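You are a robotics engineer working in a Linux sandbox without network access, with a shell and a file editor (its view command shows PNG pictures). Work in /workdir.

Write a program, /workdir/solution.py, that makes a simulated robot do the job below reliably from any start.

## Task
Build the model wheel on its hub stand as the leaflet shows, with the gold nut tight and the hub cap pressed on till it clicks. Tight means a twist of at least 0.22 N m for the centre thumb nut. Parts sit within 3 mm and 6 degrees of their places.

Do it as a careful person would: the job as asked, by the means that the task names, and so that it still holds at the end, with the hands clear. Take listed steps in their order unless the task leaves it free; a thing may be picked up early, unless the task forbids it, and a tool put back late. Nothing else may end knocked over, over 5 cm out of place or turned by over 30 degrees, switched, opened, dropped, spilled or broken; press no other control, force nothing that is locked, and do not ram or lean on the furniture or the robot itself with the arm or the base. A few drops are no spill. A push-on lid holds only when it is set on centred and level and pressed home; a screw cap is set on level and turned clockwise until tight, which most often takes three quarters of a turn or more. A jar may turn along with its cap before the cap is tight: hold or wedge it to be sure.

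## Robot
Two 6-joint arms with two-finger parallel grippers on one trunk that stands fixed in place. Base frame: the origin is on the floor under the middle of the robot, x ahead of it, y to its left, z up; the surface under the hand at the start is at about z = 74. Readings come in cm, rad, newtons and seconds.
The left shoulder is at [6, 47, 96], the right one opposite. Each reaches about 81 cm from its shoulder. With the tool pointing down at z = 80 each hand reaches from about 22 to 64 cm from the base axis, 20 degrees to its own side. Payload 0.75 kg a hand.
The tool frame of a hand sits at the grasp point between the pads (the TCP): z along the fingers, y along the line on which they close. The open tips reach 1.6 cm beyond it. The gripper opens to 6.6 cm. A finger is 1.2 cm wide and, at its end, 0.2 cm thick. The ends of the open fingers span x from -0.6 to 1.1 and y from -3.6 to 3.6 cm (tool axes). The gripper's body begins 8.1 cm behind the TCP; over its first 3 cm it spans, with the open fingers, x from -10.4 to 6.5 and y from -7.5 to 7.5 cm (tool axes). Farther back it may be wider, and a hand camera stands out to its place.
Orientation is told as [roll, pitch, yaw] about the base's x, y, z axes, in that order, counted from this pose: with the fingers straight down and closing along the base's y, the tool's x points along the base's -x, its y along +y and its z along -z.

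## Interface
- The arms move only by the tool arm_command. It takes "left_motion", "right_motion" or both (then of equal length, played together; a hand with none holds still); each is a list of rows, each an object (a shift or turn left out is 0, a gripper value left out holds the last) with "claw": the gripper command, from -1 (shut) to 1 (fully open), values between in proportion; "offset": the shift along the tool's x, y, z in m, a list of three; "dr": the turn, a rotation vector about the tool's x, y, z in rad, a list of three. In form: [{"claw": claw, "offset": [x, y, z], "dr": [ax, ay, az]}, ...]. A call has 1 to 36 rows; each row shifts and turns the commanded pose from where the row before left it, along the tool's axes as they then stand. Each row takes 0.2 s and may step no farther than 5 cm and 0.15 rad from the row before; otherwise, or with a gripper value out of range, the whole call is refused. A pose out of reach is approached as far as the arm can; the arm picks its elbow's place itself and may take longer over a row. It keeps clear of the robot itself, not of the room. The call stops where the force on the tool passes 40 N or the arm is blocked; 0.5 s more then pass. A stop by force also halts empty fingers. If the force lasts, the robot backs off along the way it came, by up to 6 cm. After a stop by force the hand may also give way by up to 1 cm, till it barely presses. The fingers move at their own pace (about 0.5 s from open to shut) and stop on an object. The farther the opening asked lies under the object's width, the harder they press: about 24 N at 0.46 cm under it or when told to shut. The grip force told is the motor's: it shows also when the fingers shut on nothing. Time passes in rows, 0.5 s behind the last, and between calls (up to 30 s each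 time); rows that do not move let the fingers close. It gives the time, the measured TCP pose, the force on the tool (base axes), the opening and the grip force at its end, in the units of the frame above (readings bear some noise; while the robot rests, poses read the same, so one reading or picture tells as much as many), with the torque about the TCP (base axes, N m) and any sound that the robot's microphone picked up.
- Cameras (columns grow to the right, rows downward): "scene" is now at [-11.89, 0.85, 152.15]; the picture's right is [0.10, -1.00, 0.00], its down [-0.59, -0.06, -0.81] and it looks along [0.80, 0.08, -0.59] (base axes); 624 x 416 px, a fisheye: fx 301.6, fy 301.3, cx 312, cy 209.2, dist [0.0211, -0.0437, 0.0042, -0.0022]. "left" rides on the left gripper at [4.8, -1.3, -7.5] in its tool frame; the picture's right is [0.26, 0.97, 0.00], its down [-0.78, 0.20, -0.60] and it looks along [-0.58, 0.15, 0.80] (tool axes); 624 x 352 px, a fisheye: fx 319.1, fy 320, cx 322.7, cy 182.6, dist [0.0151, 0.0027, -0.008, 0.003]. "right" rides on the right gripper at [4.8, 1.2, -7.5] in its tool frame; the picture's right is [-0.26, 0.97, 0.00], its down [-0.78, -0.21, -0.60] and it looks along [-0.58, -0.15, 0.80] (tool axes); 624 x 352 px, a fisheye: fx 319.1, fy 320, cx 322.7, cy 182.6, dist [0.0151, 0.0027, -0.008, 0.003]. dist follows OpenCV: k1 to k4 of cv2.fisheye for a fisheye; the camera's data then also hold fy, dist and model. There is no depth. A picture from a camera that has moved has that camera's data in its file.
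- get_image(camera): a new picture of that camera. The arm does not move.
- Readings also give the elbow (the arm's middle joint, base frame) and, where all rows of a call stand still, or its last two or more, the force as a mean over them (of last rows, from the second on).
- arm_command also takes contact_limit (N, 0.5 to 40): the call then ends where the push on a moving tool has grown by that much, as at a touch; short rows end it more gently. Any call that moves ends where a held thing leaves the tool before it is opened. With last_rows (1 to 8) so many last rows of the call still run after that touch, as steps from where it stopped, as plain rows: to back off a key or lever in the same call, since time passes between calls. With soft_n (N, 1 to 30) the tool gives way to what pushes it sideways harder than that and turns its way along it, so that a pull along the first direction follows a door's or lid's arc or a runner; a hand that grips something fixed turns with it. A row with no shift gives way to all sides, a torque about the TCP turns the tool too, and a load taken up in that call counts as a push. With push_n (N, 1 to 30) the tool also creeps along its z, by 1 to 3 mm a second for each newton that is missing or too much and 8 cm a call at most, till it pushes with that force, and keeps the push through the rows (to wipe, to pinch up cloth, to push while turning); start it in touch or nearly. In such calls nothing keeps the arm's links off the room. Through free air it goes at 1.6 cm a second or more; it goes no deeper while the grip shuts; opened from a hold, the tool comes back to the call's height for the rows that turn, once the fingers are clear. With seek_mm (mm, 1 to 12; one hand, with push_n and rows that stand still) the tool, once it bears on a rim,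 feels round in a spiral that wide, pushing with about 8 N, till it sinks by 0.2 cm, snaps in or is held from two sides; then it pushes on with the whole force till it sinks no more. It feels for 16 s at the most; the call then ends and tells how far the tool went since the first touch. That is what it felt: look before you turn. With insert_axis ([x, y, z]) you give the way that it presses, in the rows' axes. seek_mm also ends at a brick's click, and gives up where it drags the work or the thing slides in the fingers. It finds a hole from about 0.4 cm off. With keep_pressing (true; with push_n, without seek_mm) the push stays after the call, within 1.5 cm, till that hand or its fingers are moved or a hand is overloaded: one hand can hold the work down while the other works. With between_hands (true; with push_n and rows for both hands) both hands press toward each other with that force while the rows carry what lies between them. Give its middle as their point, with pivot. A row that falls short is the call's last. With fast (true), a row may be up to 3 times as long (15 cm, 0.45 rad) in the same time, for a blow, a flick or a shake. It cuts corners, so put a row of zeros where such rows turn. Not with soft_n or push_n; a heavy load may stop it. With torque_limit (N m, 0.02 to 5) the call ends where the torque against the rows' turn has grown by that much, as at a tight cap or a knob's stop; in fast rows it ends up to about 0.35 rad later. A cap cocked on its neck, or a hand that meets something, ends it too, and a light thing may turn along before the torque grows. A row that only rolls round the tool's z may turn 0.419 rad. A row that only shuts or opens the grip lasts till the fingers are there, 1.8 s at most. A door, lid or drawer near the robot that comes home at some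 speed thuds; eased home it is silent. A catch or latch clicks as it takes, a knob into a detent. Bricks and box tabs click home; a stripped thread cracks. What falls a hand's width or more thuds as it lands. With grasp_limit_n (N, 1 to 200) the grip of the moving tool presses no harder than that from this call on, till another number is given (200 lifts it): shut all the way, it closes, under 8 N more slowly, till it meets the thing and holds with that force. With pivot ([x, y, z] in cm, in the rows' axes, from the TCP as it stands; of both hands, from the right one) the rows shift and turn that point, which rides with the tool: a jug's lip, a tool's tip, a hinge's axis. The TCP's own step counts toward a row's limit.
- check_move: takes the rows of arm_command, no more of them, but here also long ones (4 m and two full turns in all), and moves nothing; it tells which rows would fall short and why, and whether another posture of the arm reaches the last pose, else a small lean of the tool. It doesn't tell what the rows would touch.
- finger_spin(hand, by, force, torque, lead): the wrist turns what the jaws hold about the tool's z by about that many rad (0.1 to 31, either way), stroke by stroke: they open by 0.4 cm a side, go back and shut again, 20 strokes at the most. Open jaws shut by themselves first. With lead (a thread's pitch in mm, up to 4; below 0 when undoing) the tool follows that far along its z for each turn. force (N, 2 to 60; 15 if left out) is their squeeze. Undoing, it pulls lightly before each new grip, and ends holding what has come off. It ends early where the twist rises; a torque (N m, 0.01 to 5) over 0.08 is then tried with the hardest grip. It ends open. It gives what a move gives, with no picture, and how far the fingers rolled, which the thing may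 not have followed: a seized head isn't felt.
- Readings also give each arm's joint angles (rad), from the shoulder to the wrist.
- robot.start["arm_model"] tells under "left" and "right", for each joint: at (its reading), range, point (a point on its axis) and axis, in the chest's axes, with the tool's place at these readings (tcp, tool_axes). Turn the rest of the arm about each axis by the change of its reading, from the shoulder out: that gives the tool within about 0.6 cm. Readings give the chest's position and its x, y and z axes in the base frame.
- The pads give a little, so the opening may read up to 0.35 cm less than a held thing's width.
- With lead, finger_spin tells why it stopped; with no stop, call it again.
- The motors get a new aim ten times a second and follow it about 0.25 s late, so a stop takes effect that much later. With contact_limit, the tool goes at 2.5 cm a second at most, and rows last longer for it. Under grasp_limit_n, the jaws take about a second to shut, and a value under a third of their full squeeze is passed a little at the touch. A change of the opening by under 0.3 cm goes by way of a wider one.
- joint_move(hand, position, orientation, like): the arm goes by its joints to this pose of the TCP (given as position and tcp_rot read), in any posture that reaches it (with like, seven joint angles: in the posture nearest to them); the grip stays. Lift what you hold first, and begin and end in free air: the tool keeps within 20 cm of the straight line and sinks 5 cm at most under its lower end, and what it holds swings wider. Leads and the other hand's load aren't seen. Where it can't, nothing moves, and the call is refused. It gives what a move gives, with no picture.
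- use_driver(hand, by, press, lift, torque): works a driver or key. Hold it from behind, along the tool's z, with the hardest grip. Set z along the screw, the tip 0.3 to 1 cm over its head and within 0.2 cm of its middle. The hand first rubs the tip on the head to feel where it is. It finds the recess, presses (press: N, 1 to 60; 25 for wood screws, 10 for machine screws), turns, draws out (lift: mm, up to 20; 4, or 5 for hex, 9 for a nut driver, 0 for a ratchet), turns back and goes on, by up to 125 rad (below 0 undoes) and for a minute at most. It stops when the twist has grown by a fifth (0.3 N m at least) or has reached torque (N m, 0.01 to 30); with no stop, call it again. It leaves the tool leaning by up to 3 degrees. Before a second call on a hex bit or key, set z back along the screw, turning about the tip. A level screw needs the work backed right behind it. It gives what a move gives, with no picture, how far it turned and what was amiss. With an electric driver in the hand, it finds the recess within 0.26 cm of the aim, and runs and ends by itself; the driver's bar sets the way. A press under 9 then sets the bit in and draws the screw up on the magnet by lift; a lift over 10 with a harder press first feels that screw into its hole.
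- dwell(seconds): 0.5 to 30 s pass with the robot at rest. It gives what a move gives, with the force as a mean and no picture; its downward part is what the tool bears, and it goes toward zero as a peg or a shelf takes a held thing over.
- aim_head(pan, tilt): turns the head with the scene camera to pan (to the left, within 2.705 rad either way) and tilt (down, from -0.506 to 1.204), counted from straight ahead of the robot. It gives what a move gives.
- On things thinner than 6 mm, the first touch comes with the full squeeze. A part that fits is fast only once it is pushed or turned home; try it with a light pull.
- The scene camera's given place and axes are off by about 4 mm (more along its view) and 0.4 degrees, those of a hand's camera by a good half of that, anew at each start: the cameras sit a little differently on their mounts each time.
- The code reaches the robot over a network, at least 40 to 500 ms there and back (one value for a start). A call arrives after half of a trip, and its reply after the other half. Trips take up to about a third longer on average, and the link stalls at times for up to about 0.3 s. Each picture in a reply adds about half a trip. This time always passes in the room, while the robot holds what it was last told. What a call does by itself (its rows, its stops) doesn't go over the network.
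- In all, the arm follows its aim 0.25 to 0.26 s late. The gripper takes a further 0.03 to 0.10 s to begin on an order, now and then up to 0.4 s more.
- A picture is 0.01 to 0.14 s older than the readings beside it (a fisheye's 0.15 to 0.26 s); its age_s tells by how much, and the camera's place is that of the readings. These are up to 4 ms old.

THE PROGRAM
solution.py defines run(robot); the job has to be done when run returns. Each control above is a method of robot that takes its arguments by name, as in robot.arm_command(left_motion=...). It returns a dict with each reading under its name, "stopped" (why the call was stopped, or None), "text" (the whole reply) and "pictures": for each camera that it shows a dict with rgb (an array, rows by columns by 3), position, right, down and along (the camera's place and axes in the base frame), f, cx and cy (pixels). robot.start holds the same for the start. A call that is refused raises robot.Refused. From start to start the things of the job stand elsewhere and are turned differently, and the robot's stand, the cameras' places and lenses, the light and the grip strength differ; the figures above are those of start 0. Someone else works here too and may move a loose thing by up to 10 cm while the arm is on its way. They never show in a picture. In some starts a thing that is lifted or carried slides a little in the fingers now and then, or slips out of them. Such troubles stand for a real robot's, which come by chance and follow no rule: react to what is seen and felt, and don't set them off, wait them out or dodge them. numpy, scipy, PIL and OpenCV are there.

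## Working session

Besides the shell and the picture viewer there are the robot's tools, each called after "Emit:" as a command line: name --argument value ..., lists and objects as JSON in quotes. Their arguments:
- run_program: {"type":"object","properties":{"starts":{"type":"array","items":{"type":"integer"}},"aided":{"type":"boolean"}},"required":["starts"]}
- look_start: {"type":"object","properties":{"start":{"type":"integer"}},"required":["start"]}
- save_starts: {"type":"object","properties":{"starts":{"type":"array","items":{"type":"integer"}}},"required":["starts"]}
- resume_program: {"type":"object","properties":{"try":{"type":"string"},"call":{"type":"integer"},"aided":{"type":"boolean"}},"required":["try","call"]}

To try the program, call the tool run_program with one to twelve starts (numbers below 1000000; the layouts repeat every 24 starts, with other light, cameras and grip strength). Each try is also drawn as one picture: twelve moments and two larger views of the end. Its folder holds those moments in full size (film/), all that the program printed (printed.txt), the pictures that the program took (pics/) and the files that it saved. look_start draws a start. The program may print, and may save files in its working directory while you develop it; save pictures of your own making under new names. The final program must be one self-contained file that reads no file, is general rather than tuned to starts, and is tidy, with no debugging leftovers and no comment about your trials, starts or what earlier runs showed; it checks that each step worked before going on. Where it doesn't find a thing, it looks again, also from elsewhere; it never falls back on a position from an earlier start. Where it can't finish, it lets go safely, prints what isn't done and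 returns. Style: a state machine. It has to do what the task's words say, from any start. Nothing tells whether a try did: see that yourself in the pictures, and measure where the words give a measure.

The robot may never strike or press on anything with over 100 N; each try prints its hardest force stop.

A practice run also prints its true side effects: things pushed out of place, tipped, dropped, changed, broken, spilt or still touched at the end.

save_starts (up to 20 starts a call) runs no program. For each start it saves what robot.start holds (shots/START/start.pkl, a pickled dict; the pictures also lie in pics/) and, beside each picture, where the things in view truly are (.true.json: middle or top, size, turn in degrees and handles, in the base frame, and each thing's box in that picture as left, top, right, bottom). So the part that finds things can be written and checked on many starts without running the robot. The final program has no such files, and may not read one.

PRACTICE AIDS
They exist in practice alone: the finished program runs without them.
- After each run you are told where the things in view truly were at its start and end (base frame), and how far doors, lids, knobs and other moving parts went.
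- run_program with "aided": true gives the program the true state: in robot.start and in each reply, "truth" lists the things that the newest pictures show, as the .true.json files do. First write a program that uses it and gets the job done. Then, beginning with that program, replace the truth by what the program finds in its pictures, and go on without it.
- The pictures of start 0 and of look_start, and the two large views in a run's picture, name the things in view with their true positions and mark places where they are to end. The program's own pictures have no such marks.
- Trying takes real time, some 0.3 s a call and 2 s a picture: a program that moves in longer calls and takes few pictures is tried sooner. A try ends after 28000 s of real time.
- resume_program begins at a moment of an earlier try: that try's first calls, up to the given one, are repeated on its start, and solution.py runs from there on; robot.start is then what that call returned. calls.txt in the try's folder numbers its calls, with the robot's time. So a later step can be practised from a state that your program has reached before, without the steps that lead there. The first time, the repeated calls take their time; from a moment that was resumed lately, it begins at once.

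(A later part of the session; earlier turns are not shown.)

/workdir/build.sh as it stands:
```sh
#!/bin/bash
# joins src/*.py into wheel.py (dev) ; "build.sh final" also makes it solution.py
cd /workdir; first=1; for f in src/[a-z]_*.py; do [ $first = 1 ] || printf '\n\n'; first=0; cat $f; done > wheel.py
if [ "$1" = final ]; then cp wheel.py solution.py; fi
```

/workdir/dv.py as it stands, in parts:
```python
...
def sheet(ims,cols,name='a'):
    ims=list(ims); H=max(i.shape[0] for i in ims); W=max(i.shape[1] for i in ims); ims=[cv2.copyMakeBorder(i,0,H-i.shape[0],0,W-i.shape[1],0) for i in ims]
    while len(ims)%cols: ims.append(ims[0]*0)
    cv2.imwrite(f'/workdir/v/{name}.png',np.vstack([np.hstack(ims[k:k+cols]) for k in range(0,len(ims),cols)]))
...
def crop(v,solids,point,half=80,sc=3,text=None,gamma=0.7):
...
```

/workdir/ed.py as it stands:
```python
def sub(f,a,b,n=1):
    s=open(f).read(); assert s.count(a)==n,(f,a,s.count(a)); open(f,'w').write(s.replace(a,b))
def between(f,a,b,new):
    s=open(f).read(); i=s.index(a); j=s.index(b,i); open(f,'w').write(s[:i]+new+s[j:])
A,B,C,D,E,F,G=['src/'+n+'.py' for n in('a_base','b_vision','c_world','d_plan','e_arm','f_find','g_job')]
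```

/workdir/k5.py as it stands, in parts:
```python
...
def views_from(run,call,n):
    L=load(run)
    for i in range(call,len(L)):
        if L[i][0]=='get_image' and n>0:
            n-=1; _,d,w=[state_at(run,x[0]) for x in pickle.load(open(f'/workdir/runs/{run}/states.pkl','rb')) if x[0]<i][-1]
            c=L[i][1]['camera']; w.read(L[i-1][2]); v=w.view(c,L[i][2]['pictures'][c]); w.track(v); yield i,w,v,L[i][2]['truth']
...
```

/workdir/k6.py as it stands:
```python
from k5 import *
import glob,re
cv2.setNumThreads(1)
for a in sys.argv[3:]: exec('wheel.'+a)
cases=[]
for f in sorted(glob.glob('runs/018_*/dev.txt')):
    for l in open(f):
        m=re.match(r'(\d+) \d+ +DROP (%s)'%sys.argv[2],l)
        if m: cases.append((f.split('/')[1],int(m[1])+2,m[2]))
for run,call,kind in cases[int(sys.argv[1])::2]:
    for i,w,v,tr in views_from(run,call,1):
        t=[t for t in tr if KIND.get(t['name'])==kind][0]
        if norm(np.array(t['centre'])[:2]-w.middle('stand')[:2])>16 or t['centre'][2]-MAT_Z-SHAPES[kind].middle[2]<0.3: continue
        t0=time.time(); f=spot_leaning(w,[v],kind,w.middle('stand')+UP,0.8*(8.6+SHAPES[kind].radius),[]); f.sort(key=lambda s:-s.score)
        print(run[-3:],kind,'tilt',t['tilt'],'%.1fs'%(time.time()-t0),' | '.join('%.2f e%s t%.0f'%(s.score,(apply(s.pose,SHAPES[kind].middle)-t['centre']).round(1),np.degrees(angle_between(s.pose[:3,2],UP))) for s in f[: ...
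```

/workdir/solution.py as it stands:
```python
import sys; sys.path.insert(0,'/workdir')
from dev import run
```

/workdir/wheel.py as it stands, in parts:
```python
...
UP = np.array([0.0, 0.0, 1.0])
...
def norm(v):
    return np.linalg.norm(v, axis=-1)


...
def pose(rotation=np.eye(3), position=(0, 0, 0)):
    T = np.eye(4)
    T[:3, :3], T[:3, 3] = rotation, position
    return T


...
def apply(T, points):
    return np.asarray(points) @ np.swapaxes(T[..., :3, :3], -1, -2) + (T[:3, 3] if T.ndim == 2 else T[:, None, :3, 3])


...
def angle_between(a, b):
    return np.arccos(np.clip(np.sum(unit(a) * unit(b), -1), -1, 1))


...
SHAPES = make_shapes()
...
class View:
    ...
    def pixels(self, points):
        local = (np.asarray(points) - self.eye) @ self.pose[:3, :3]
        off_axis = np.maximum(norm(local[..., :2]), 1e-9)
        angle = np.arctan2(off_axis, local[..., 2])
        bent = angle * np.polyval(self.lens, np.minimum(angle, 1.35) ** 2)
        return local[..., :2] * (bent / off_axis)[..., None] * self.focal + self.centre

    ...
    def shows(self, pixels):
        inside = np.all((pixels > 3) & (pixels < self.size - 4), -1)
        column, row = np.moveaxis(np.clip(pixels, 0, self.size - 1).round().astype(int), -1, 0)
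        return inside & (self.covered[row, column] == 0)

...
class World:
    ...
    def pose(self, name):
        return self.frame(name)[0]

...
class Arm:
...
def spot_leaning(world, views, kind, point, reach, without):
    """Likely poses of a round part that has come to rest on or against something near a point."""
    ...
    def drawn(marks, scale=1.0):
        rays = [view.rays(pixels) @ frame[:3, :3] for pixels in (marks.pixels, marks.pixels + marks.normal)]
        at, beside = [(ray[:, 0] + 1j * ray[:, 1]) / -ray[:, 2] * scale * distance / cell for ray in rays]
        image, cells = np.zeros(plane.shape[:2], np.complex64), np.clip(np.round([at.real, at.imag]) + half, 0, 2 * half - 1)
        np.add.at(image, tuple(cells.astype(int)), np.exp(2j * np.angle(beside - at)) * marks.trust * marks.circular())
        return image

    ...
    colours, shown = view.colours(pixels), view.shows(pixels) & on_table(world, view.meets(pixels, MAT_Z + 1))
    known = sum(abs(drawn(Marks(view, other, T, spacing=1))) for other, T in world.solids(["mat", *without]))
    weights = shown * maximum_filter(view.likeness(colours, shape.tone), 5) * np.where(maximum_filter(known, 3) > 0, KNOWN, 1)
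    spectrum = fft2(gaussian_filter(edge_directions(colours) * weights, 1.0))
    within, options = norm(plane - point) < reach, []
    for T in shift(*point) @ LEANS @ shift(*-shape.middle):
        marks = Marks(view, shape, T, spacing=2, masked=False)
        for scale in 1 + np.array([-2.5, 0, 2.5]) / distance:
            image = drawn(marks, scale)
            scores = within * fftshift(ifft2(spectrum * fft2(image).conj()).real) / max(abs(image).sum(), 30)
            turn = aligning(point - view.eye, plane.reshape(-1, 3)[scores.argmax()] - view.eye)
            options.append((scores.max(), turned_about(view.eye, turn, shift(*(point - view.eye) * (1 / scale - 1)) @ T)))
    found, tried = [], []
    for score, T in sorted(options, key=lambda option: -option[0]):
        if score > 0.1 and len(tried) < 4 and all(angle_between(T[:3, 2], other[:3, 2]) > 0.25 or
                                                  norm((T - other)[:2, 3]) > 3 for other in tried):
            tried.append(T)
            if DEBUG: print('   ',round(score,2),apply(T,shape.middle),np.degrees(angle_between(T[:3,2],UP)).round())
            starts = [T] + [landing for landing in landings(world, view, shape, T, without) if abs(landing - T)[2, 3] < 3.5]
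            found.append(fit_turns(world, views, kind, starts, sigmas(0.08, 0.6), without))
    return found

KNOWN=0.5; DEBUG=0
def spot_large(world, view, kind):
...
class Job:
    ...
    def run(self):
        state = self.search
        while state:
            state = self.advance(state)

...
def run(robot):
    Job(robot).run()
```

View /workdir/v/a.png

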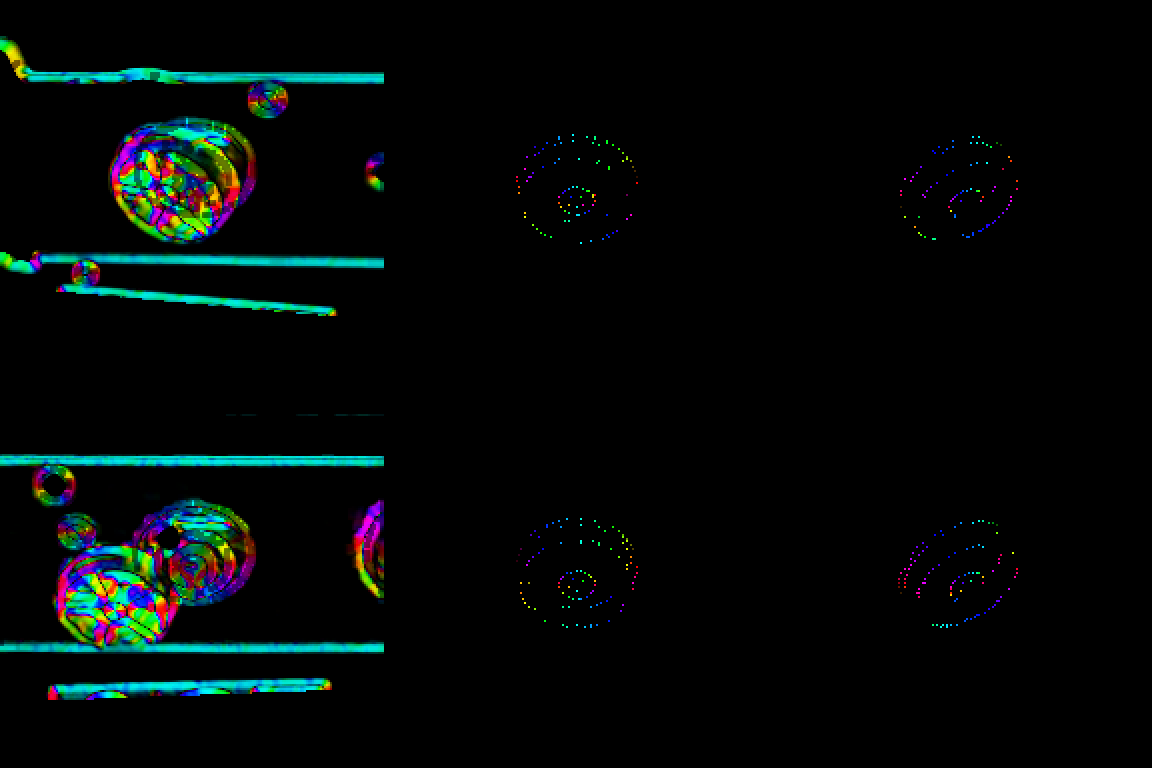

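```bash
cd /workdir; python - <<'E'
from ed import *
sub(F,'''            image = drawn(marks, scale)
            scores = within * fftshift(ifft2(spectrum * fft2(image).conj()).real) / max(abs(image).sum(), 30)
''','''            image = drawn(marks, scale)
            image = (image - abs(image) * image.sum() / max(abs(image).sum(), 1)) / max(abs(image).sum(), 30)
            scores = within * fftshift(ifft2(spectrum * fft2(image).conj()).real)
''')
E
./build.sh; python k6.py 0 'disc|rim|tyre' > o1.txt & python k6.py 1 'disc|rim|tyre'; wait; cat o1.txt
```

```text
193 disc tilt 9 0.5s 0.47 e[-3.  -0.1  4.4] t63 | 0.34 e[-1.8  0.3  2.7] t32 | 0.24 e[-3.5 -0.   3.9] t13
194 rim tilt 12 1.7s 0.77 e[0.  0.2 0.3] t13 | 0.74 e[-0.3  0.2  0.8] t13 | 0.74 e[-0.3  0.2  0.8] t13
195 disc tilt 10 0.6s 0.85 e[-0.4  0.1  0.2] t12 | 0.53 e[-2.2  0.3  3.2] t48 | 0.37 e[-1.4  0.3  2. ] t35
196 rim tilt 5 1.6s 0.73 e[-0.6 -0.6  1. ] t8 | 0.69 e[-0.3 -0.7  0.4] t7 | 0.33 e[-7.4  1.3  6. ] t51
197 disc tilt 11 0.6s 0.75 e[-0.1  0.4  0.1] t13 | 0.36 e[-2.4  0.2  4.4] t53 | 0.33 e[-1.3  0.4  2.3] t30
197 tyre tilt 23 0.9s 0.77 e[-0.3  0.1 -0.1] t23 | 0.77 e[-0.4  0.  -0. ] t23 | 0.50 e[-0.8 -0.4 -0.6] t16
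199 disc tilt 67 0.6s 0.54 e[-4.3 -2.6  0.2] t24 | 0.43 e[-1.1 -2.7 -3.5] t36 | 0.07 e[ 2.9  8.5 -2.8] t27
200 rim tilt 5 1.7s 0.80 e[-0.1 -0.2  0.3] t6 | 0.38 e[-8.9  9.6  2. ] t13 | 0.34 e[-5.8  0.9  6.8] t14
202 rim tilt 11 1.6s 0.77 e[ 0.1 -0.4  0.2] t13 | 0.57 e[-4.6  0.6  5.1] t13 | 0.21 e[-8.4  1.9  6.8] t47
192 disc tilt 11 0.6s 0.47 e[-1.8 -0.1  3.7] t64 | 0.39 e[-1.4  0.3  3.5] t52 | 0.36 e[-0.9  0.1  2.4] t30
194 disc tilt 13 0.6s 0.44 e[-1.7  0.3  3.5] t63 | 0.43 e[0.  0.3 1.2] t12 | 0.38 e[-2.4 -0.4  1.9] t27
194 tyre tilt 27 1.0s 0.70 e[ 0.2  0.1 -0.1] t26 | 0.52 e[ 0.9  0.1 -1.2] t23 | 0.40 e[-2.2 -0.8  1.7] t21
196 tyre tilt 30 0.9s 0.60 e[-0.1 -1.3 -0.2] t25 | 0.57 e[-1.2 -1.3  0.9] t28 | 0.55 e[-1.8 -1.2  1.5] t29
198 disc tilt 13 0.6s 0.61 e[0.3 0.6 0.2] t14 | 0.24 e[-6.8 -0.5  7.1] t38 | 0.24 e[-5.3  0.3  6.6] t37
198 tyre tilt 17 1.0s 0.84 e[ 0.1 -0.1  0.1] t16 | 0.82 e[ 0.4 -0.  -0.2] t16 | 0.71 e[-0.3 -0.1  0.5] t17
199 rim tilt 11 1.5s 0.46 e[-3.1  0.9  3.4] t14 | 0.43 e[-0.9  0.4  1.2] t3 | 0.41 e[-3.   0.6  3.9] t31
200 disc tilt 0 0.6s 0.69 e[-0.1 -0.2  0.7] t2 | 0.46 e[-4.2 -0.5  6.7] t55 | 0.45 e[-1.9 -0.3  3.3] t60
203 rim tilt 19 1.6s 0.75 e[-1.1  0.4  1.5] t23 | 0.72 e[-1.3  0.5  1.7] t23 | 0.67 e[-0.8  0.4  1.1] t20
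```

```bash
cd /workdir; python - <<'E'
from ed import *
sub(F,'''            image = (image - abs(image) * image.sum() / max(abs(image).sum(), 1)) / max(abs(image).sum(), 30)
            scores = within * fftshift(ifft2(spectrum * fft2(image).conj()).real)
''','''            curved = image - abs(image) * image.sum() / max(abs(image).sum(), 1)  # blind to straight edges
            scores = within * fftshift(ifft2(spectrum * fft2(curved).conj()).real) / (abs(curved).sum() + FLOOR * abs(image).sum() + 5)
''')
sub(F,"len(tried) < 4","len(tried) < COUNT")
sub(F,"KNOWN=0.5;","KNOWN=0.5; FLOOR=0.1; COUNT=6;")
E
./build.sh; for o in "KNOWN=0.5" "KNOWN=1.0"; do echo $o; python k6.py 0 'disc|rim|tyre' $o > o1.txt & python k6.py 1 'disc|rim|tyre' $o | cut -c1-90; wait; cut -c1-90 o1.txt; done
```

```text
KNOWN=0.5
193 disc tilt 9 0.7s 0.60 e[-0.7  0.3  0.6] t9 | 0.47 e[-3.  -0.1  4.4] t63 | 0.41 e[-0.7 
194 rim tilt 12 2.2s 0.77 e[0.  0.2 0.3] t13 | 0.74 e[-0.3  0.2  0.8] t13 | 0.74 e[-0.3  0
195 disc tilt 10 0.7s 0.85 e[-0.4  0.1  0.2] t12 | 0.55 e[-1.5 -0.   0.9] t23 | 0.50 e[-2.
196 rim tilt 5 1.9s 0.73 e[-0.6 -0.6  1. ] t8 | 0.69 e[-0.3 -0.7  0.4] t7 | 0.48 e[-4.1  0
197 disc tilt 11 0.7s 0.75 e[-0.1  0.4  0.1] t13 | 0.63 e[-1.6  0.3  2. ] t13 | 0.53 e[-1.
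197 tyre tilt 23 1.2s 0.77 e[-0.3  0.1 -0.1] t23 | 0.56 e[-0.7 -0.2  0.3] t20 | 0.56 e[-0.
199 disc tilt 67 0.7s 0.54 e[-4.3 -2.6  0.2] t24 | 0.49 e[-1.2 -2.6 -3.5] t28 | 0.42 e[-5.
200 rim tilt 5 1.9s 0.80 e[-0.1 -0.2  0.3] t6 | 0.50 e[-4.   0.4  4.6] t53 | 0.37 e[-1.5 -
202 rim tilt 11 1.9s 0.79 e[-0.2 -0.3  0.4] t12 | 0.73 e[-0.8 -0.2  1.1] t14 | 0.57 e[-4.6
192 disc tilt 11 0.7s 0.65 e[0.2 0.1 0.3] t12 | 0.47 e[-1.8 -0.1  3.7] t64 | 0.34 e[-0.8 -
194 disc tilt 13 0.7s 0.67 e[0.2 0.3 0.4] t13 | 0.54 e[-1.2 -0.1  1.2] t31 | 0.50 e[-1.   
194 tyre tilt 27 1.3s 0.72 e[ 0.2  0.1 -0. ] t26 | 0.72 e[ 0.1  0.2 -0.1] t27 | 0.47 e[ 0.
196 tyre tilt 30 1.2s 0.68 e[-0.1 -0.9  0.2] t29 | 0.63 e[ 1.4 -0.5 -0.4] t30 | 0.60 e[-0.
198 disc tilt 13 0.8s 0.72 e[0.4 0.6 0.3] t15 | 0.48 e[0.2 0.6 0.5] t10 | 0.46 e[-5.9 -0.1
198 tyre tilt 17 1.2s 0.84 e[ 0.1 -0.1  0.1] t16 | 0.82 e[ 0.3 -0.1  0. ] t17 | 0.82 e[ 0.
199 rim tilt 11 1.8s 0.58 e[-4.3  0.9  4.1] t53 | 0.47 e[-4.6  1.4  2.6] t31 | 0.46 e[-3.1
200 disc tilt 0 0.8s 0.69 e[-0.1 -0.2  0.7] t2 | 0.68 e[-2.6 -0.5  3.7] t6 | 0.66 e[-0.5 -
203 rim tilt 19 2.0s 0.75 e[-1.1  0.4  1.5] t23 | 0.75 e[ 0.4  0.2 -0.3] t18 | 0.73 e[-0.7
KNOWN=1.0
193 disc tilt 9 0.7s 0.60 e[-0.7  0.3  0.6] t9 | 0.47 e[-3.  -0.1  4.4] t63 | 0.41 e[-0.7 
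194 rim tilt 12 2.1s 0.77 e[0.  0.2 0.3] t13 | 0.74 e[-0.3  0.2  0.8] t13 | 0.74 e[-0.3  0
195 disc tilt 10 0.6s 0.83 e[-0.6  0.1  0.3] t12 | 0.55 e[-1.5 -0.   0.9] t23 | 0.50 e[-2.
196 rim tilt 5 1.7s 0.73 e[-0.6 -0.6  1. ] t8 | 0.45 e[-6.8 11.4  0.9] t16 | 0.41 e[-5.5 1
197 disc tilt 11 0.6s 0.75 e[-0.1  0.4  0.1] t13 | 0.63 e[-1.6  0.3  2. ] t13 | 0.52 e[-1.
197 tyre tilt 23 1.1s 0.77 e[-0.3  0.1 -0.1] t23 | 0.75 e[-0.3  0.1 -0.1] t23 | 0.66 e[-0.
199 disc tilt 67 0.6s 0.43 e[-2.4 -1.7 -1.3] t48 | 0.40 e[-0.8 -2.8 -3.4] t26 | 0.39 e[-4.
200 rim tilt 5 1.6s 0.46 e[-8.6  9.9  3.1] t29 | 0.45 e[-6.6 10.  -0.8] t16 | 0.42 e[-6.6 
202 rim tilt 11 1.7s 0.77 e[ 0.1 -0.4  0.2] t13 | 0.42 e[-9.9  8.1  2.4] t26 | 0.37 e[-7.5
192 disc tilt 11 0.7s 0.66 e[0.1 0.2 0.4] t13 | 0.54 e[-0.1  0.1  0.7] t17 | 0.31 e[-1.3  
194 disc tilt 13 0.6s 0.67 e[0.2 0.3 0.4] t13 | 0.54 e[-1.2 -0.1  1.2] t31 | 0.50 e[-1.   
194 tyre tilt 27 1.1s 0.72 e[ 0.2  0.1 -0. ] t26 | 0.72 e[ 0.2  0.1 -0.1] t28 | 0.46 e[-1.
196 tyre tilt 30 1.0s 0.59 e[ 0.6 -0.3  0.4] t35 | 0.57 e[-1.3 -1.1  0.9] t31 | 0.55 e[-1.
198 disc tilt 13 0.7s 0.72 e[0.4 0.6 0.3] t15 | 0.48 e[0.2 0.6 0.5] t10 | 0.46 e[-5.9 -0.1
198 tyre tilt 17 1.0s 0.82 e[ 0.4 -0.  -0.1] t16 | 0.81 e[ 0.3 -0.  -0.2] t17 | 0.80 e[ 0.
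199 rim tilt 11 1.6s 0.46 e[-3.1  0.9  3.4] t14 | 0.42 e[-7.  10.6  2.1] t30 | 0.39 e[-5. 
200 disc tilt 0 0.7s 0.69 e[-0.1 -0.2  0.7] t2 | 0.68 e[-2.6 -0.5  3.7] t6 | 0.66 e[-0.5 -
203 rim tilt 19 2.0s 0.76 e[ 0.3  0.2 -0.2] t19 | 0.75 e[-1.1  0.4  1.5] t23 | 0.73 e[-0.2
```

```bash
cd /workdir; cat > k8.py <<'E'
from k5 import *
ims=[]
for run,call in(('018_start192',243),('018_start194',212),('018_start198',243)):
  n=0
  for i,w,v,tr in views_from(run,call,45):
    p=apply(w.pose('stand'),[0,0,5.5]); t=[t for t in tr if 'spacer' in t['name']]
    if not t or not v.shows(v.pixels(np.array(t[0]['centre']))) or n>3 or (v.camera=='scene' and n): continue
    for k in [k for k in w.bodies if 'spacer' in k]: del w.bodies[k]
    t0=time.time(); f=sorted(spot_leaning(w,[v],'spacer',p,9.5,[]),key=lambda s:-s.score); t=t[0]; n+=1
    print(run[-3:],i,v.camera,'d %.0f'%norm(v.eye-p),t['tilt'],'%.1fs'%(time.time()-t0),' | '.join('%.2f e%s t%.0f'%(s.score,(apply(s.pose,SHAPES['spacer'].middle)-t['centre']).round(1),np.degrees(angle_between(s.pose[:3,2],UP))) for s in f[:3]),flush=True)
    z=v.camera=='scene'; im=crop(v,[(SHAPES['spacer'],f[0].pose)] if f else [],np.array(t['centre']),40 if z else 80,4 if z else 2,text=str(i)); ims.append(im)
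sheet(ims,4)
E
python k8.py
```

```text
192 246 scene d 88 45 0.7s 0.64 e[-5.9  3.5  2.7] t53 | 0.64 e[-5.9  3.5  2.7] t53 | 0.58 e[-7.1  3.6  4.4] t60
192 293 left d 29 45 0.7s 0.50 e[-1.5 -3.8  1.9] t57 | 0.38 e[-4.5 -4.2  4.3] t53 | 0.33 e[-1.3 -6.6  2.5] t54
192 311 left d 40 45 0.7s 0.47 e[-1.2 -3.1  2.2] t38 | 0.36 e[ 1.  -0.8  0.8] t53 | 0.35 e[-0.9 -1.2  2.9] t58
192 324 right d 38 45 0.4s 
194 215 scene d 87 0 0.7s 0.56 e[-4.4  3.3  1.5] t60 | 0.53 e[-4.6  1.8  1.2] t46 | 0.46 e[-0.4  0.2  1. ] t44
198 246 scene d 95 9 0.6s 0.57 e[ 1.1 -9.1 -0.2] t34 | 0.41 e[ 3.9  1.2 -0. ] t31 | 0.35 e[ 1.6 -8.7  0.2] t37
198 303 right d 24 9 0.8s 0.52 e[0.2 0.2 0.3] t21 | 0.46 e[0.3 0.1 0.8] t60 | 0.44 e[0.3 0.3 0.2] t34
198 317 right d 41 9 0.7s 0.80 e[ 0.2  0.4 -0.1] t9 | 0.80 e[ 0.3  0.5 -0.2] t8 | 0.66 e[ 9.2 -3.3 -1.1] t27
```

View /workdir/v/a.png

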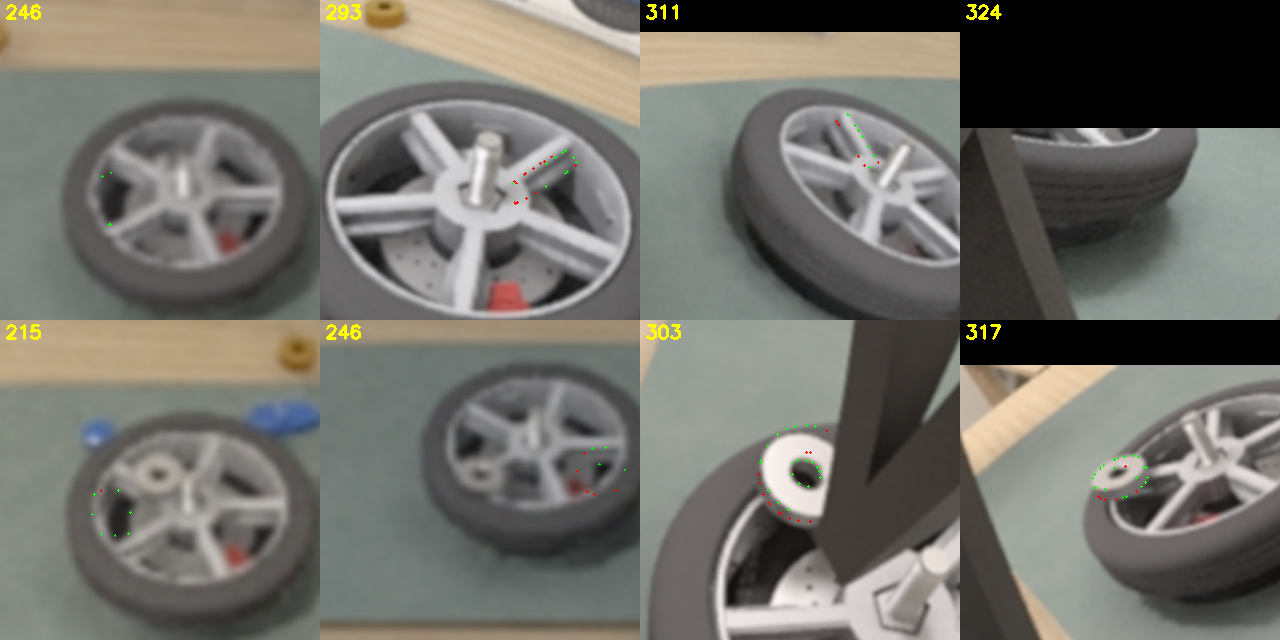

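```bash
cd /workdir && ls && wc -l src/*.py && cat build.sh && cat devcfg.py && cat src/f_find.py
```

```text
__pycache__
b1.py
b2.py
b3.py
b4.py
b4.sh
b4_010_start6.pkl
b4_010_start8.pkl
b5.py
bench
bench.py
bench2
bench2.py
build.sh
d1.py
dev.py
devcfg.py
devlog.py
dry.py
dry.txt
dv.py
e1.py
e2.py
e3.py
e4.py
ed.py
fingercam.pkl
fit1.pkl
fit2.pkl
fits.pkl
fr.pkl
geo.py
k1.py
k2.py
k3.py
k4.py
k5.py
k6.py
k7.py
k8.py
lg.sh
lib.py
mask.pkl
mont.py
o1.txt
o2.txt
pics
probe.pkl
q1.py
q2.py
q3.py
q4.py
q5.py
q6.py
q7.py
q8.py
q9.py
r1.py
r2.py
r3.py
r4.py
r5.py
replay.py
replay2.py
replay2.txt
runs
s1.py
s2.py
s3.pkl
s3.py
s4.py
s5.pkl
s5.py
s6.py
s7.py
s8.py
shots
solution.py
src
src_010b
src_012
src_014
src_015
src_016
st.py
start0
t1.py
t10.py
t11.py
t12.py
t13.py
t2.py
t3.py
t4.py
t5.py
t6.py
t7.py
t8.py
t9.py
u1.py
u10.py
u11.py
u2.py
u3.py
u4.py
u5.py
u6.py
u7.py
u8.py
u9.py
v
vis.py
w1.py
w10.py
w11.py
w2.py
w3.py
w4.py
w5.pkl
w5.py
w6.py
w7.py
w8.py
w9.py
wheel.py
wheel010.py
wheel012.py
wheel014.py
wheel015.py
wheel016.py
wheel017.py
wheel018.py
wheel_fallback.py
wheel_new.py
x1.py
x2.py
x3.py
y1.py
y2.py
y3.py
y4.py
z1.py
z2.py
z3.py
z4.py
z5.py
z6.py
z7.py
z8.py
z8.sh
z9.py
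   361 src/a_base.py
   248 src/b_vision.py
   279 src/c_world.py
   291 src/d_plan.py
   167 src/e_arm.py
   353 src/f_find.py
   648 src/g_job.py
  2347 total
#!/bin/bash
# joins src/*.py into wheel.py (dev) ; "build.sh final" also makes it solution.py
cd /workdir; first=1; for f in src/[a-z]_*.py; do [ $first = 1 ] || printf '\n\n'; first=0; cat $f; done > wheel.py
if [ "$1" = final ]; then cp wheel.py solution.py; fi
DROPS=dict(disc=(0.5,0.95,1),caliper=(0.4,0.9,1),rim=(0.45,0.95,1),tyre=(0.45,0.95,1),spacer=(0.4,0.9,1)); UNTIL=5; CAP=900
# -------------------------------------------------------------------------------------------- finding

CELL = 0.25
CHART = np.stack(np.meshgrid(np.arange(10, 100, CELL), np.arange(-70, 70, CELL), indexing="ij"), -1)
# The circles (radius, height) by which the large parts are found; the others are found by their tone.
CIRCLES = dict(stand=((7.5, 1.12), (2.23, 2.13)), tyre=((7.15, 3.4), (9.0, 3.0)),
               rim=((6.8, 3.6), (2.22, 3.43), (7.6, 0.33)), disc=((4.6, 0.54), (2.38, 1.57), (1.28, 1.57)))
SMALL = {RED: ["caliper"], GOLD: ["nut"], BLUE: ["insert", "cap"], GREY: ["spacer"]}
TUMBLES = np.array([pose(R) for R in Rotation.random(2500, random_state=0).as_matrix()])
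LEANS = np.array([twisted([x, y, 0, 0, 0, 0]) for ring in range(7) for x, y in polygon(0.16 * ring, max(6 * ring, 1))])

GOOD_MATCH, FAIR_MATCH = 0.65, 0.42

Sighting = namedtuple("Sighting", "score kind pose flat")


def chart(view, z):
    """The view's colours on a level plane, and which of them it really shows."""
    pixels = view.pixels(np.dstack([CHART, np.full(CHART.shape[:2], z)]))
    return view.colours(pixels), view.shows(pixels)


def correlate(field, reach, kernel):
    steps = CELL * np.arange(-int(reach / CELL), int(reach / CELL) + 1)
    weights = kernel(*np.meshgrid(steps, steps, indexing="ij"))
    return cv2.filter2D(field.astype(np.float32), -1, weights.astype(np.float32), borderType=cv2.BORDER_CONSTANT)


def find_patch(field, reach, inside, outside, allowed=True):
    """The place and turn at which the field is highest over the inside of a pattern as against its outside."""
    best = -np.inf, None
    for yaw in np.radians(np.arange(-18, 19, 3)):
        def kernel(x, y):
            masks = [mask(x * np.cos(yaw) + y * np.sin(yaw), y * np.cos(yaw) - x * np.sin(yaw)) for mask in (inside, outside)]
            return masks[0] / masks[0].sum() - masks[1] / masks[1].sum()

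        scores = np.where(allowed, correlate(field, reach, kernel), -np.inf)
        if scores.max() > best[0]:
            best = scores.max(), shift(*CHART.reshape(-1, 2)[scores.argmax()], TABLE_Z) @ rz(yaw)
    return best


def find_mat(view):
    def depth(x, y):
        return np.minimum(MAT_HALF[0] - abs(x), MAT_HALF[1] - abs(y))

    colours, shown = chart(view, MAT_Z)
    ahead = colours[shown & (depth(CHART[..., 0] - 48, CHART[..., 1]) > 0)]
    if len(ahead) < 1000:
        return None
    view.white = np.median(ahead[ahead[:, 1] >= np.median(ahead[:, 1] / (ahead[:, 0] + 1)) * ahead[:, 0]], 0)
    score, T = find_patch(view.likeness(colours, GREEN) * shown, 48, lambda x, y: abs(depth(x, y) - 2) < 2,
                          lambda x, y: abs(depth(x, y) + 2) < 2)
    return T if score > 0.35 else None


def find_leaflet(world, view):
    """The middle of the line where the pale leaflet meets the table behind the mat."""
    colours, shown = chart(view, TABLE_Z)
    paleness = np.log((colours[..., 2] + 6) / (colours[..., 0] + 6))
    behind = apply(inverse(world.pose("mat")), np.dstack([CHART, np.zeros(shown.shape)]))[..., 0] - MAT_HALF[0]
    score, T = find_patch(paleness, 23, lambda x, y: (abs(x - 1.5) < 1.5) & (abs(y) < 21),
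                          lambda x, y: (abs(x + 1.5) < 1.5) & (abs(y) < 21), shown & (abs(behind - 13) < 8))
    return T if score > 0.1 else None


def on_table(world, points):
    """Whether parts can lie at these points: near the mat, behind the table's front edge, before the leaflet."""
    fits = (world.over_mat(points) > -15) & (apply(inverse(world.pose("mat")), points)[..., 0] > -MAT_HALF[0] - 6.5)
    if world.leaflet is not None:
        fits &= apply(inverse(world.leaflet), points)[..., 0] < -0.5
    return fits


def landings(world, view, shape, T, without):
    """The poses on the ray through a posed shape's middle at which it rests on something."""
    middle = apply(T, shape.middle)
    ray = (middle - view.eye) / (middle - view.eye)[2]
    rises = np.arange(0, 10, 0.2) + TABLE_Z - 0.4 - apply(T, shape.corners)[:, 2].min()
    poses = np.array([shift(*ray * rise) @ T for rise in rises])
    gap = gaps(world, poses, shape.probes, without, doubt=-0.3).min(1)
    touches = np.nonzero((gap[:-1] < -0.1) & (gap[1:] >= -0.1))[0]
    return [shift(*ray * -np.clip(gap[i + 1], -0.1, 0.2)) @ poses[i + 1] for i in touches[:2]]


def edge_directions(colours):
    """Edges as complex numbers that have twice their direction, and a size of up to 1."""
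    dx, dy = [cv2.GaussianBlur(d, (0, 0), 0.8) for d in np.gradient(np.log(colours + 20), axis=(0, 1))]
    return np.sum((dx + 1j * dy) ** 2, 2) / (np.sum(dx * dx + dy * dy, 2) + 0.05 ** 2)


def facing_plane(view, point, steps):
    """A frame at the point whose z looks at the camera, and a grid of points across it."""
    frame = shift(*point) @ aligning(UP, unit(view.eye - point))
    return frame, apply(frame, np.stack(np.meshgrid(steps, steps, [0.0], indexing="ij"), -1)[:, :, 0])


def spot_leaning(world, views, kind, point, reach, without):
    """Likely poses of a round part that has come to rest on or against something near a point."""
    view, shape, distance = views[-1], SHAPES[kind], norm(views[-1].eye - point)
    cell = min(CELL, shape.radius / 14)
    half = 16 * int((reach + shape.radius) / cell / 16 + 1)
    frame, plane = facing_plane(view, point, cell * np.arange(-half, half))

    def drawn(marks, scale=1.0):
        rays = [view.rays(pixels) @ frame[:3, :3] for pixels in (marks.pixels, marks.pixels + marks.normal)]
        at, beside = [(ray[:, 0] + 1j * ray[:, 1]) / -ray[:, 2] * scale * distance / cell for ray in rays]
        image, cells = np.zeros(plane.shape[:2], np.complex64), np.clip(np.round([at.real, at.imag]) + half, 0, 2 * half - 1)
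        np.add.at(image, tuple(cells.astype(int)), np.exp(2j * np.angle(beside - at)) * marks.trust * marks.circular())
        return image

    pixels = view.pixels(plane)
    colours, shown = view.colours(pixels), view.shows(pixels) & on_table(world, view.meets(pixels, MAT_Z + 1))
    known = sum(abs(drawn(Marks(view, other, T, spacing=1))) for other, T in world.solids(["mat", *without]))
    weights = shown * maximum_filter(view.likeness(colours, shape.tone), 5) * np.where(maximum_filter(known, 3) > 0, KNOWN, 1)
    spectrum = fft2(gaussian_filter(edge_directions(colours) * weights, 1.0))
    within, options = norm(plane - point) < reach, []
    for T in shift(*point) @ LEANS @ shift(*-shape.middle):
        marks = Marks(view, shape, T, spacing=2, masked=False)
        for scale in 1 + np.array([-2.5, 0, 2.5]) / distance:
            image = drawn(marks, scale)
            curved = image - abs(image) * image.sum() / max(abs(image).sum(), 1)  # blind to straight edges
            scores = within * fftshift(ifft2(spectrum * fft2(curved).conj()).real) / (abs(curved).sum() + FLOOR * abs(image).sum() + 5)
            turn = aligning(point - view.eye, plane.reshape(-1, 3)[scores.argmax()] - view.eye)
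            options.append((scores.max(), turned_about(view.eye, turn, shift(*(point - view.eye) * (1 / scale - 1)) @ T)))
    found, tried = [], []
    for score, T in sorted(options, key=lambda option: -option[0]):
        if score > 0.1 and len(tried) < COUNT and all(angle_between(T[:3, 2], other[:3, 2]) > 0.25 or
                                                  norm((T - other)[:2, 3]) > 3 for other in tried):
            tried.append(T)
            if DEBUG: print('   ',round(score,2),apply(T,shape.middle),np.degrees(angle_between(T[:3,2],UP)).round())
            starts = [T] + [landing for landing in landings(world, view, shape, T, without) if abs(landing - T)[2, 3] < 3.5]
            found.append(fit_turns(world, views, kind, starts, sigmas(0.08, 0.6), without))
    return found

KNOWN=0.5; FLOOR=0.1; COUNT=6; DEBUG=0
def spot_large(world, view, kind):
    """Likely places of a large round part, the best first: flat on the table, or else leaning on another."""
    total = 0
    for radius, z in CIRCLES[kind]:
        def kernel(x, y, wave):
            ring = np.exp(-0.5 * ((np.hypot(x, y) - radius) / 0.25) ** 2)
            return ring / ring.sum() * wave(2 * np.arctan2(y, x))

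        colours, shown = chart(view, MAT_Z + z)
        field = edge_directions(colours) * shown / len(CIRCLES[kind])
        for part, wave in ((field.real, np.cos), (field.imag, np.sin)):
            total = total + correlate(part, radius + 1, partial(kernel, wave=wave))
    peaks = (total >= maximum_filter(total, 13)) & (total > 0.12)
    points, scores = at_height(CHART[peaks], MAT_Z), total[peaks]
    free, supports = on_table(world, points), [name for name, body in world.bodies.items() if body.kind in CIRCLES]
    for name in supports:
        free &= norm((points - world.pose(name)[:3, 3])[:, :2]) > 0.7 * world.bodies[name].shape.radius
    found = [fit_flat(world, [view], kind, shift(*points[i]), 0.5, []) for i in np.argsort(-scores * free)[:min(4, free.sum())]]
    for name in supports:
        body, point = world.bodies[name], world.middle(name) + UP
        if body.parent == "mat" and body.sure and view.shows(view.pixels(point)) and all(s.score < GOOD_MATCH for s in found):
            found += spot_leaning(world, [view], kind, point, 0.8 * (body.shape.radius + SHAPES[kind].radius), [])
    return sorted(found, key=lambda sighting: -sighting.score)


def tone_field(world, view, tone, explained):
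    """How well each pixel fits a tone, apart from the fingers and the things named."""
    mask = view.covered.copy()
    for name in explained:
        if world.bodies[name].shape.tone == tone:
            mask |= view.silhouette(world.bodies[name].shape, world.pose(name))
    return (view.likeness(view.image, tone) * (1 - cv2.dilate(mask, np.ones((3, 3), np.uint8)))).astype(np.float32)


def match_outlines(view, field, shape, point, turns, reach):
    """For each turn of the shape, how well its outline can cover a blob near the point, and its pose there."""
    cell, half = shape.radius / 9, 14
    frame, plane = facing_plane(view, point, cell * np.arange(-half - int(reach / cell), half + int(reach / cell) + 1))
    windows = np.lib.stride_tricks.sliding_window_view(sample(field, view.pixels(plane)), (2 * half + 1,) * 2)
    windows, centres = windows.reshape(-1, (2 * half + 1) ** 2), plane[half:-half, half:-half].reshape(-1, 3)
    masks = np.zeros((len(turns), 2 * half + 1, 2 * half + 1), np.uint8)
    for lump in shape.lumps:
        flat = apply(turns, lump - shape.middle) @ frame[:3, [1, 0]]
        for mask, corners in zip(masks, (16 * (0.96 * flat / cell + half)).astype(np.int32)):
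            cv2.fillConvexPoly(mask, cv2.convexHull(corners), 1, shift=4)
    borders = (maximum_filter(masks, (1, 11, 11)) - masks).reshape(len(turns), -1).astype(np.float32)
    masks = masks.reshape(len(turns), -1).astype(np.float32)
    scores = masks @ windows.T / (masks.sum(1, keepdims=True) + borders @ windows.T)
    poses = turns @ shift(*-shape.middle)
    poses[:, :3, 3] += centres[scores.argmax(1)]
    return scores.max(1), poses


def upright_turns(shape):
    return rz(np.arange(0, max(shape.period, 0.1), PI / 18))


def spot_small(world, view, tone):
    """Likely places of the small parts of one tone that the model doesn't have yet, the best first."""
    field = tone_field(world, view, tone, set(world.bodies) - {"mat"})
    pixels = np.stack(np.meshgrid(*[np.arange(n) for n in view.size]), -1)
    field *= on_table(world, view.meets(pixels, MAT_Z))
    scale = view.focal[0] / (view.eye[2] - MAT_Z)
    found = []
    for _ in range(14):
        smooth = cv2.GaussianBlur(field, (0, 0), 0.45 * scale)
        pixel = pixels.reshape(-1, 2)[smooth.argmax()]
        if smooth.max() < 0.25:
            break
        options = []
        for kind in SMALL[tone]:
            shape = SHAPES[kind]
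            level, leaning = upright_turns(shape), TUMBLES[TUMBLES[:, 2, 2] > 0.7][:360 if shape.period > PI else 30]
            scores, poses = match_outlines(view, field, shape, view.meets(pixel, MAT_Z + 0.5), np.r_[level, leaning], shape.radius)
            scores[len(level):] -= 0.07
            options += [Sighting(scores.max(), kind, T, False) for T in landings(world, view, shape, poses[scores.argmax()], [])[:1]]
        if options:
            found.append(max(options, key=lambda sighting: sighting.score))
            field *= 1 - cv2.dilate(view.silhouette(SHAPES[found[-1].kind], found[-1].pose), np.ones((3, 3), np.uint8))
        cv2.circle(field, pixel.tolist(), int(0.6 * scale) + 1, 0, -1)
    return sorted([s for s in found if s.score > 0.25], key=lambda sighting: -sighting.score)


def unlikeliness(world, shape, T, without):
    """A penalty for a pose at which a thing would float, stick in something, fall over or be upside down."""
    points = np.r_[shape.corners, shape.probes]
    gap = gaps(world, T[None], points, without, doubt=0)[0]
    feet = apply(T, points[gap < max(gap.min(), 0) + 0.3])[:, :2].astype(np.float32)
    overhang = -cv2.pointPolygonTest(cv2.convexHull(feet), apply(T, shape.middle)[:2].tolist(), True)
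    misfit = max(gap.min() - 0.3, -2 * (gap.min() + 0.25))
    return 0.1 * (np.clip(overhang - 0.3, 0, 1) + np.clip(misfit, 0, 1.5) + 0.5 * (T[2, 2] < 0.5))


def refine(world, views, kind, T, sigma, without, flat=False):
    """Fits a part to the edges in all the views, each of which may be a little off."""
    shape, count, others = SHAPES[kind], len(views), world.solids(["mat", *without])
    about_middle = adjoint(shift(*shape.middle)) * sigma
    slop = np.kron(np.diag([1.0] * count + [0.0]), np.diag(sigmas(0.012, 0.17) ** 2))
    fit = Fit([T] * (count + 1), np.kron(np.ones((count + 1, count + 1)), about_middle @ about_middle.T) + slop)

    def marks():
        return {k: m for k, view in enumerate(views) for m in [Marks(view, shape, fit.posed(k), others)] if len(m) >= FEWEST_MARKS}

    for step in (fit.capture, fit.finish):
        found = marks()
        if found:
            step(found)
    scores = [m.scan(3).agreement() if kind in CIRCLES else m.scan(3).likelihood(fit.posed(k)) for k, m in marks().items()]
    T = fit.posed(count)
    return Sighting(np.mean(scores or [0.0]) - unlikeliness(world, shape, T, without), kind, T, flat)


def tab_brightness(view, T, yaws):
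    """For each turn of a stand, how much brighter than its surroundings the top of the caliper's tab looks."""
    grid = np.stack(np.meshgrid([-0.55, -0.1, 0.1, 0.55], np.arange(-1.2, 1.3, 0.15)), -1).reshape(-1, 2)
    inside = np.all(abs(grid) < [0.25, 0.78], 1)
    pixels = view.pixels(apply(T @ rz(yaws + TAB_ANGLE), at_height(grid + [TAB_RADIUS, 0], 2.17)))
    brightness = np.log(view.colours(pixels).sum(-1) + 30)
    return (brightness[:, inside].mean(1) - brightness[:, ~inside].mean(1)) * view.shows(pixels).all(1)


def fit_turns(world, views, kind, starts, sigma, without, flat=False):
    """The best fit of a round part from several rough poses; a spoked part is tried at its likeliest turns."""
    shape, others = SHAPES[kind], world.solids(["mat", *without])

    def turn_score(turned):
        marks = [Marks(view, shape, turned, others) for view in views]
        return sum(np.sum((m.scan(5).match(np.zeros(len(m)), 3.0)[1] - 0.3)[~m.circular()]) for m in marks if len(m))

    if shape.period:
        turns = sorted(rz(np.arange(0, shape.period, PI / 45)), key=lambda turn: turn_score(starts[0] @ turn))
        starts = [T @ turn for T in starts for turn in turns[-3:]]
    found = [refine(world, views, kind, T, sigma, without, flat) for T in starts]
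    return max(found, key=lambda sighting: turn_score(sighting.pose) if flat else sighting.score)


def fit_flat(world, views, kind, T, doubt, without):
    """Fits a large part that lies about flat near a rough place: first its circles, then its turn, then its lean."""
    shape = SHAPES[kind]
    T = shift(*T[:2, 3], MAT_Z if world.over_mat(T[:3, 3]) > -shape.radius / 2 else TABLE_Z)
    level = sigmas([0.003, 0.003, 0.0], [doubt, doubt, 0.02])
    best = refine(world, views, kind, T, level, without, True)
    if kind == "stand":
        yaws = np.arange(0, 2 * PI, 0.01)
        scores = sum(tab_brightness(view, refine(world, [view], kind, best.pose, level, without).pose, yaws) for view in views)
        return refine(world, views, kind, best.pose @ rz(yaws[scores.argmax()]), level / 3, without, True)
    if shape.period:
        best = fit_turns(world, views, kind, [best.pose], sigmas([0.003, 0.003, 0.04], [0.15, 0.15, 0.02]), without, True)
    leaning = refine(world, views, kind, best.pose, sigmas([0.6 / shape.radius] * 2 + [0.02], [doubt, doubt, 0.5]), without)
    return leaning if leaning.score > best.score + 0.06 else best


def fit_large(world, views, name):
    """Tries a large part near its place, lying flat and, if that fits poorly, as it is believed to lie and at any lean."""
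    kind, T, without = world.bodies[name].kind, world.pose(name), [name]
    found = [fit_flat(world, views, kind, T, 0.6, without)]
    if kind != "stand" and found[0].score < GOOD_MATCH:
        found.append(fit_turns(world, views, kind, [T], sigmas(0.06, 0.6), without))
        found += spot_leaning(world, views, kind, world.middle(name), 4.0, without)
    return max(found, key=lambda sighting: sighting.score + 0.06 * sighting.flat)


def plain(world, sighting):
    """Whether a sighting leaves no doubt: a good match of a part that lies flat, away from the mat's edge."""
    shape = SHAPES[sighting.kind]
    return sighting.flat and sighting.score > GOOD_MATCH and abs(world.over_mat(sighting.pose[:3, 3])) > min(shape.radius, 3)


def fit_small(world, views, name):
    """Tries the small parts of a thing's tone near its place, lying flat and, if that fits poorly, in every way."""
    view, body, point, without = views[-1], world.bodies[name], world.middle(name), [name]
    kinds = SMALL[body.shape.tone]
    explained = [other for other in world.bodies if world.bodies[other].sure and other not in ("mat", name)]
    field = tone_field(world, view, body.shape.tone, explained)
    found = [Sighting(0.0, kinds[0], shift(*point), False)]

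    def attempt(kind, turns, count, sigma, flat, reach=2.0):
        shape = SHAPES[kind]
        scores, poses = match_outlines(view, field, shape, point, turns, reach)
        for _ in range(count):
            i = scores.argmax()
            if scores[i] < 0.2:
                break
            for T in landings(world, view, shape, poses[i], without):
                found.append(refine(world, views, kind, T, sigma, without, flat))
            alike = angle_between(poses[:, :3, 2], poses[i, :3, 2]) < 0.35
            if shape.period > PI:
                alike &= angle_between(poses[:, :3, 0], poses[i, :3, 0]) < 0.45
            scores[alike] = 0

    def best():
        return max(found, key=lambda sighting: sighting.score + 0.04 * sighting.flat)

    for kind in kinds:
        attempt(kind, upright_turns(SHAPES[kind]), 4, sigmas([0.003, 0.003, 0.15], [0.3, 0.3, 0.02]), True)
    if "cap" in kinds:
        attempt("cap", rx(np.array([PI])), 1, sigmas(0.1, 0.3), False)
    if not plain(world, best()):
        found.append(refine(world, views, body.kind, world.pose(name), sigmas(0.1, 0.3), without))
        for kind in kinds:
            irregular = SHAPES[kind].period > PI
            turns = TUMBLES if irregular else TUMBLES[:250]
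            leaning, toppled = turns[:, 2, 2] > 0.65, turns[:, 2, 2] > (0 if kind in ("spacer", "nut") else -1)
            attempt(kind, turns[leaning], 6 if irregular else 3, sigmas(0.15, 0.3), False)
            attempt(kind, turns[toppled & ~leaning], 8 if irregular else 4, sigmas(0.15, 0.3), False, 4.0)
        _, kind, T, _ = best()
        overturned = T @ shift(z=SHAPES[kind].lumps[0][:, 2].max()) @ rx(PI)
        for start in [T] if kind in ("spacer", "nut") else [T, overturned]:
            found.append(refine(world, views, kind, start, sigmas(0.1, 0.2), without))
    return best()


def recognise(world, views, name):
    """Works out from close views what lies where a thing is believed to be, and how it lies."""
    for view in views:
        view.pose = world.camera_frame(view)[0]
    return (fit_large if world.bodies[name].kind in CIRCLES else fit_small)(world, views, name)
```

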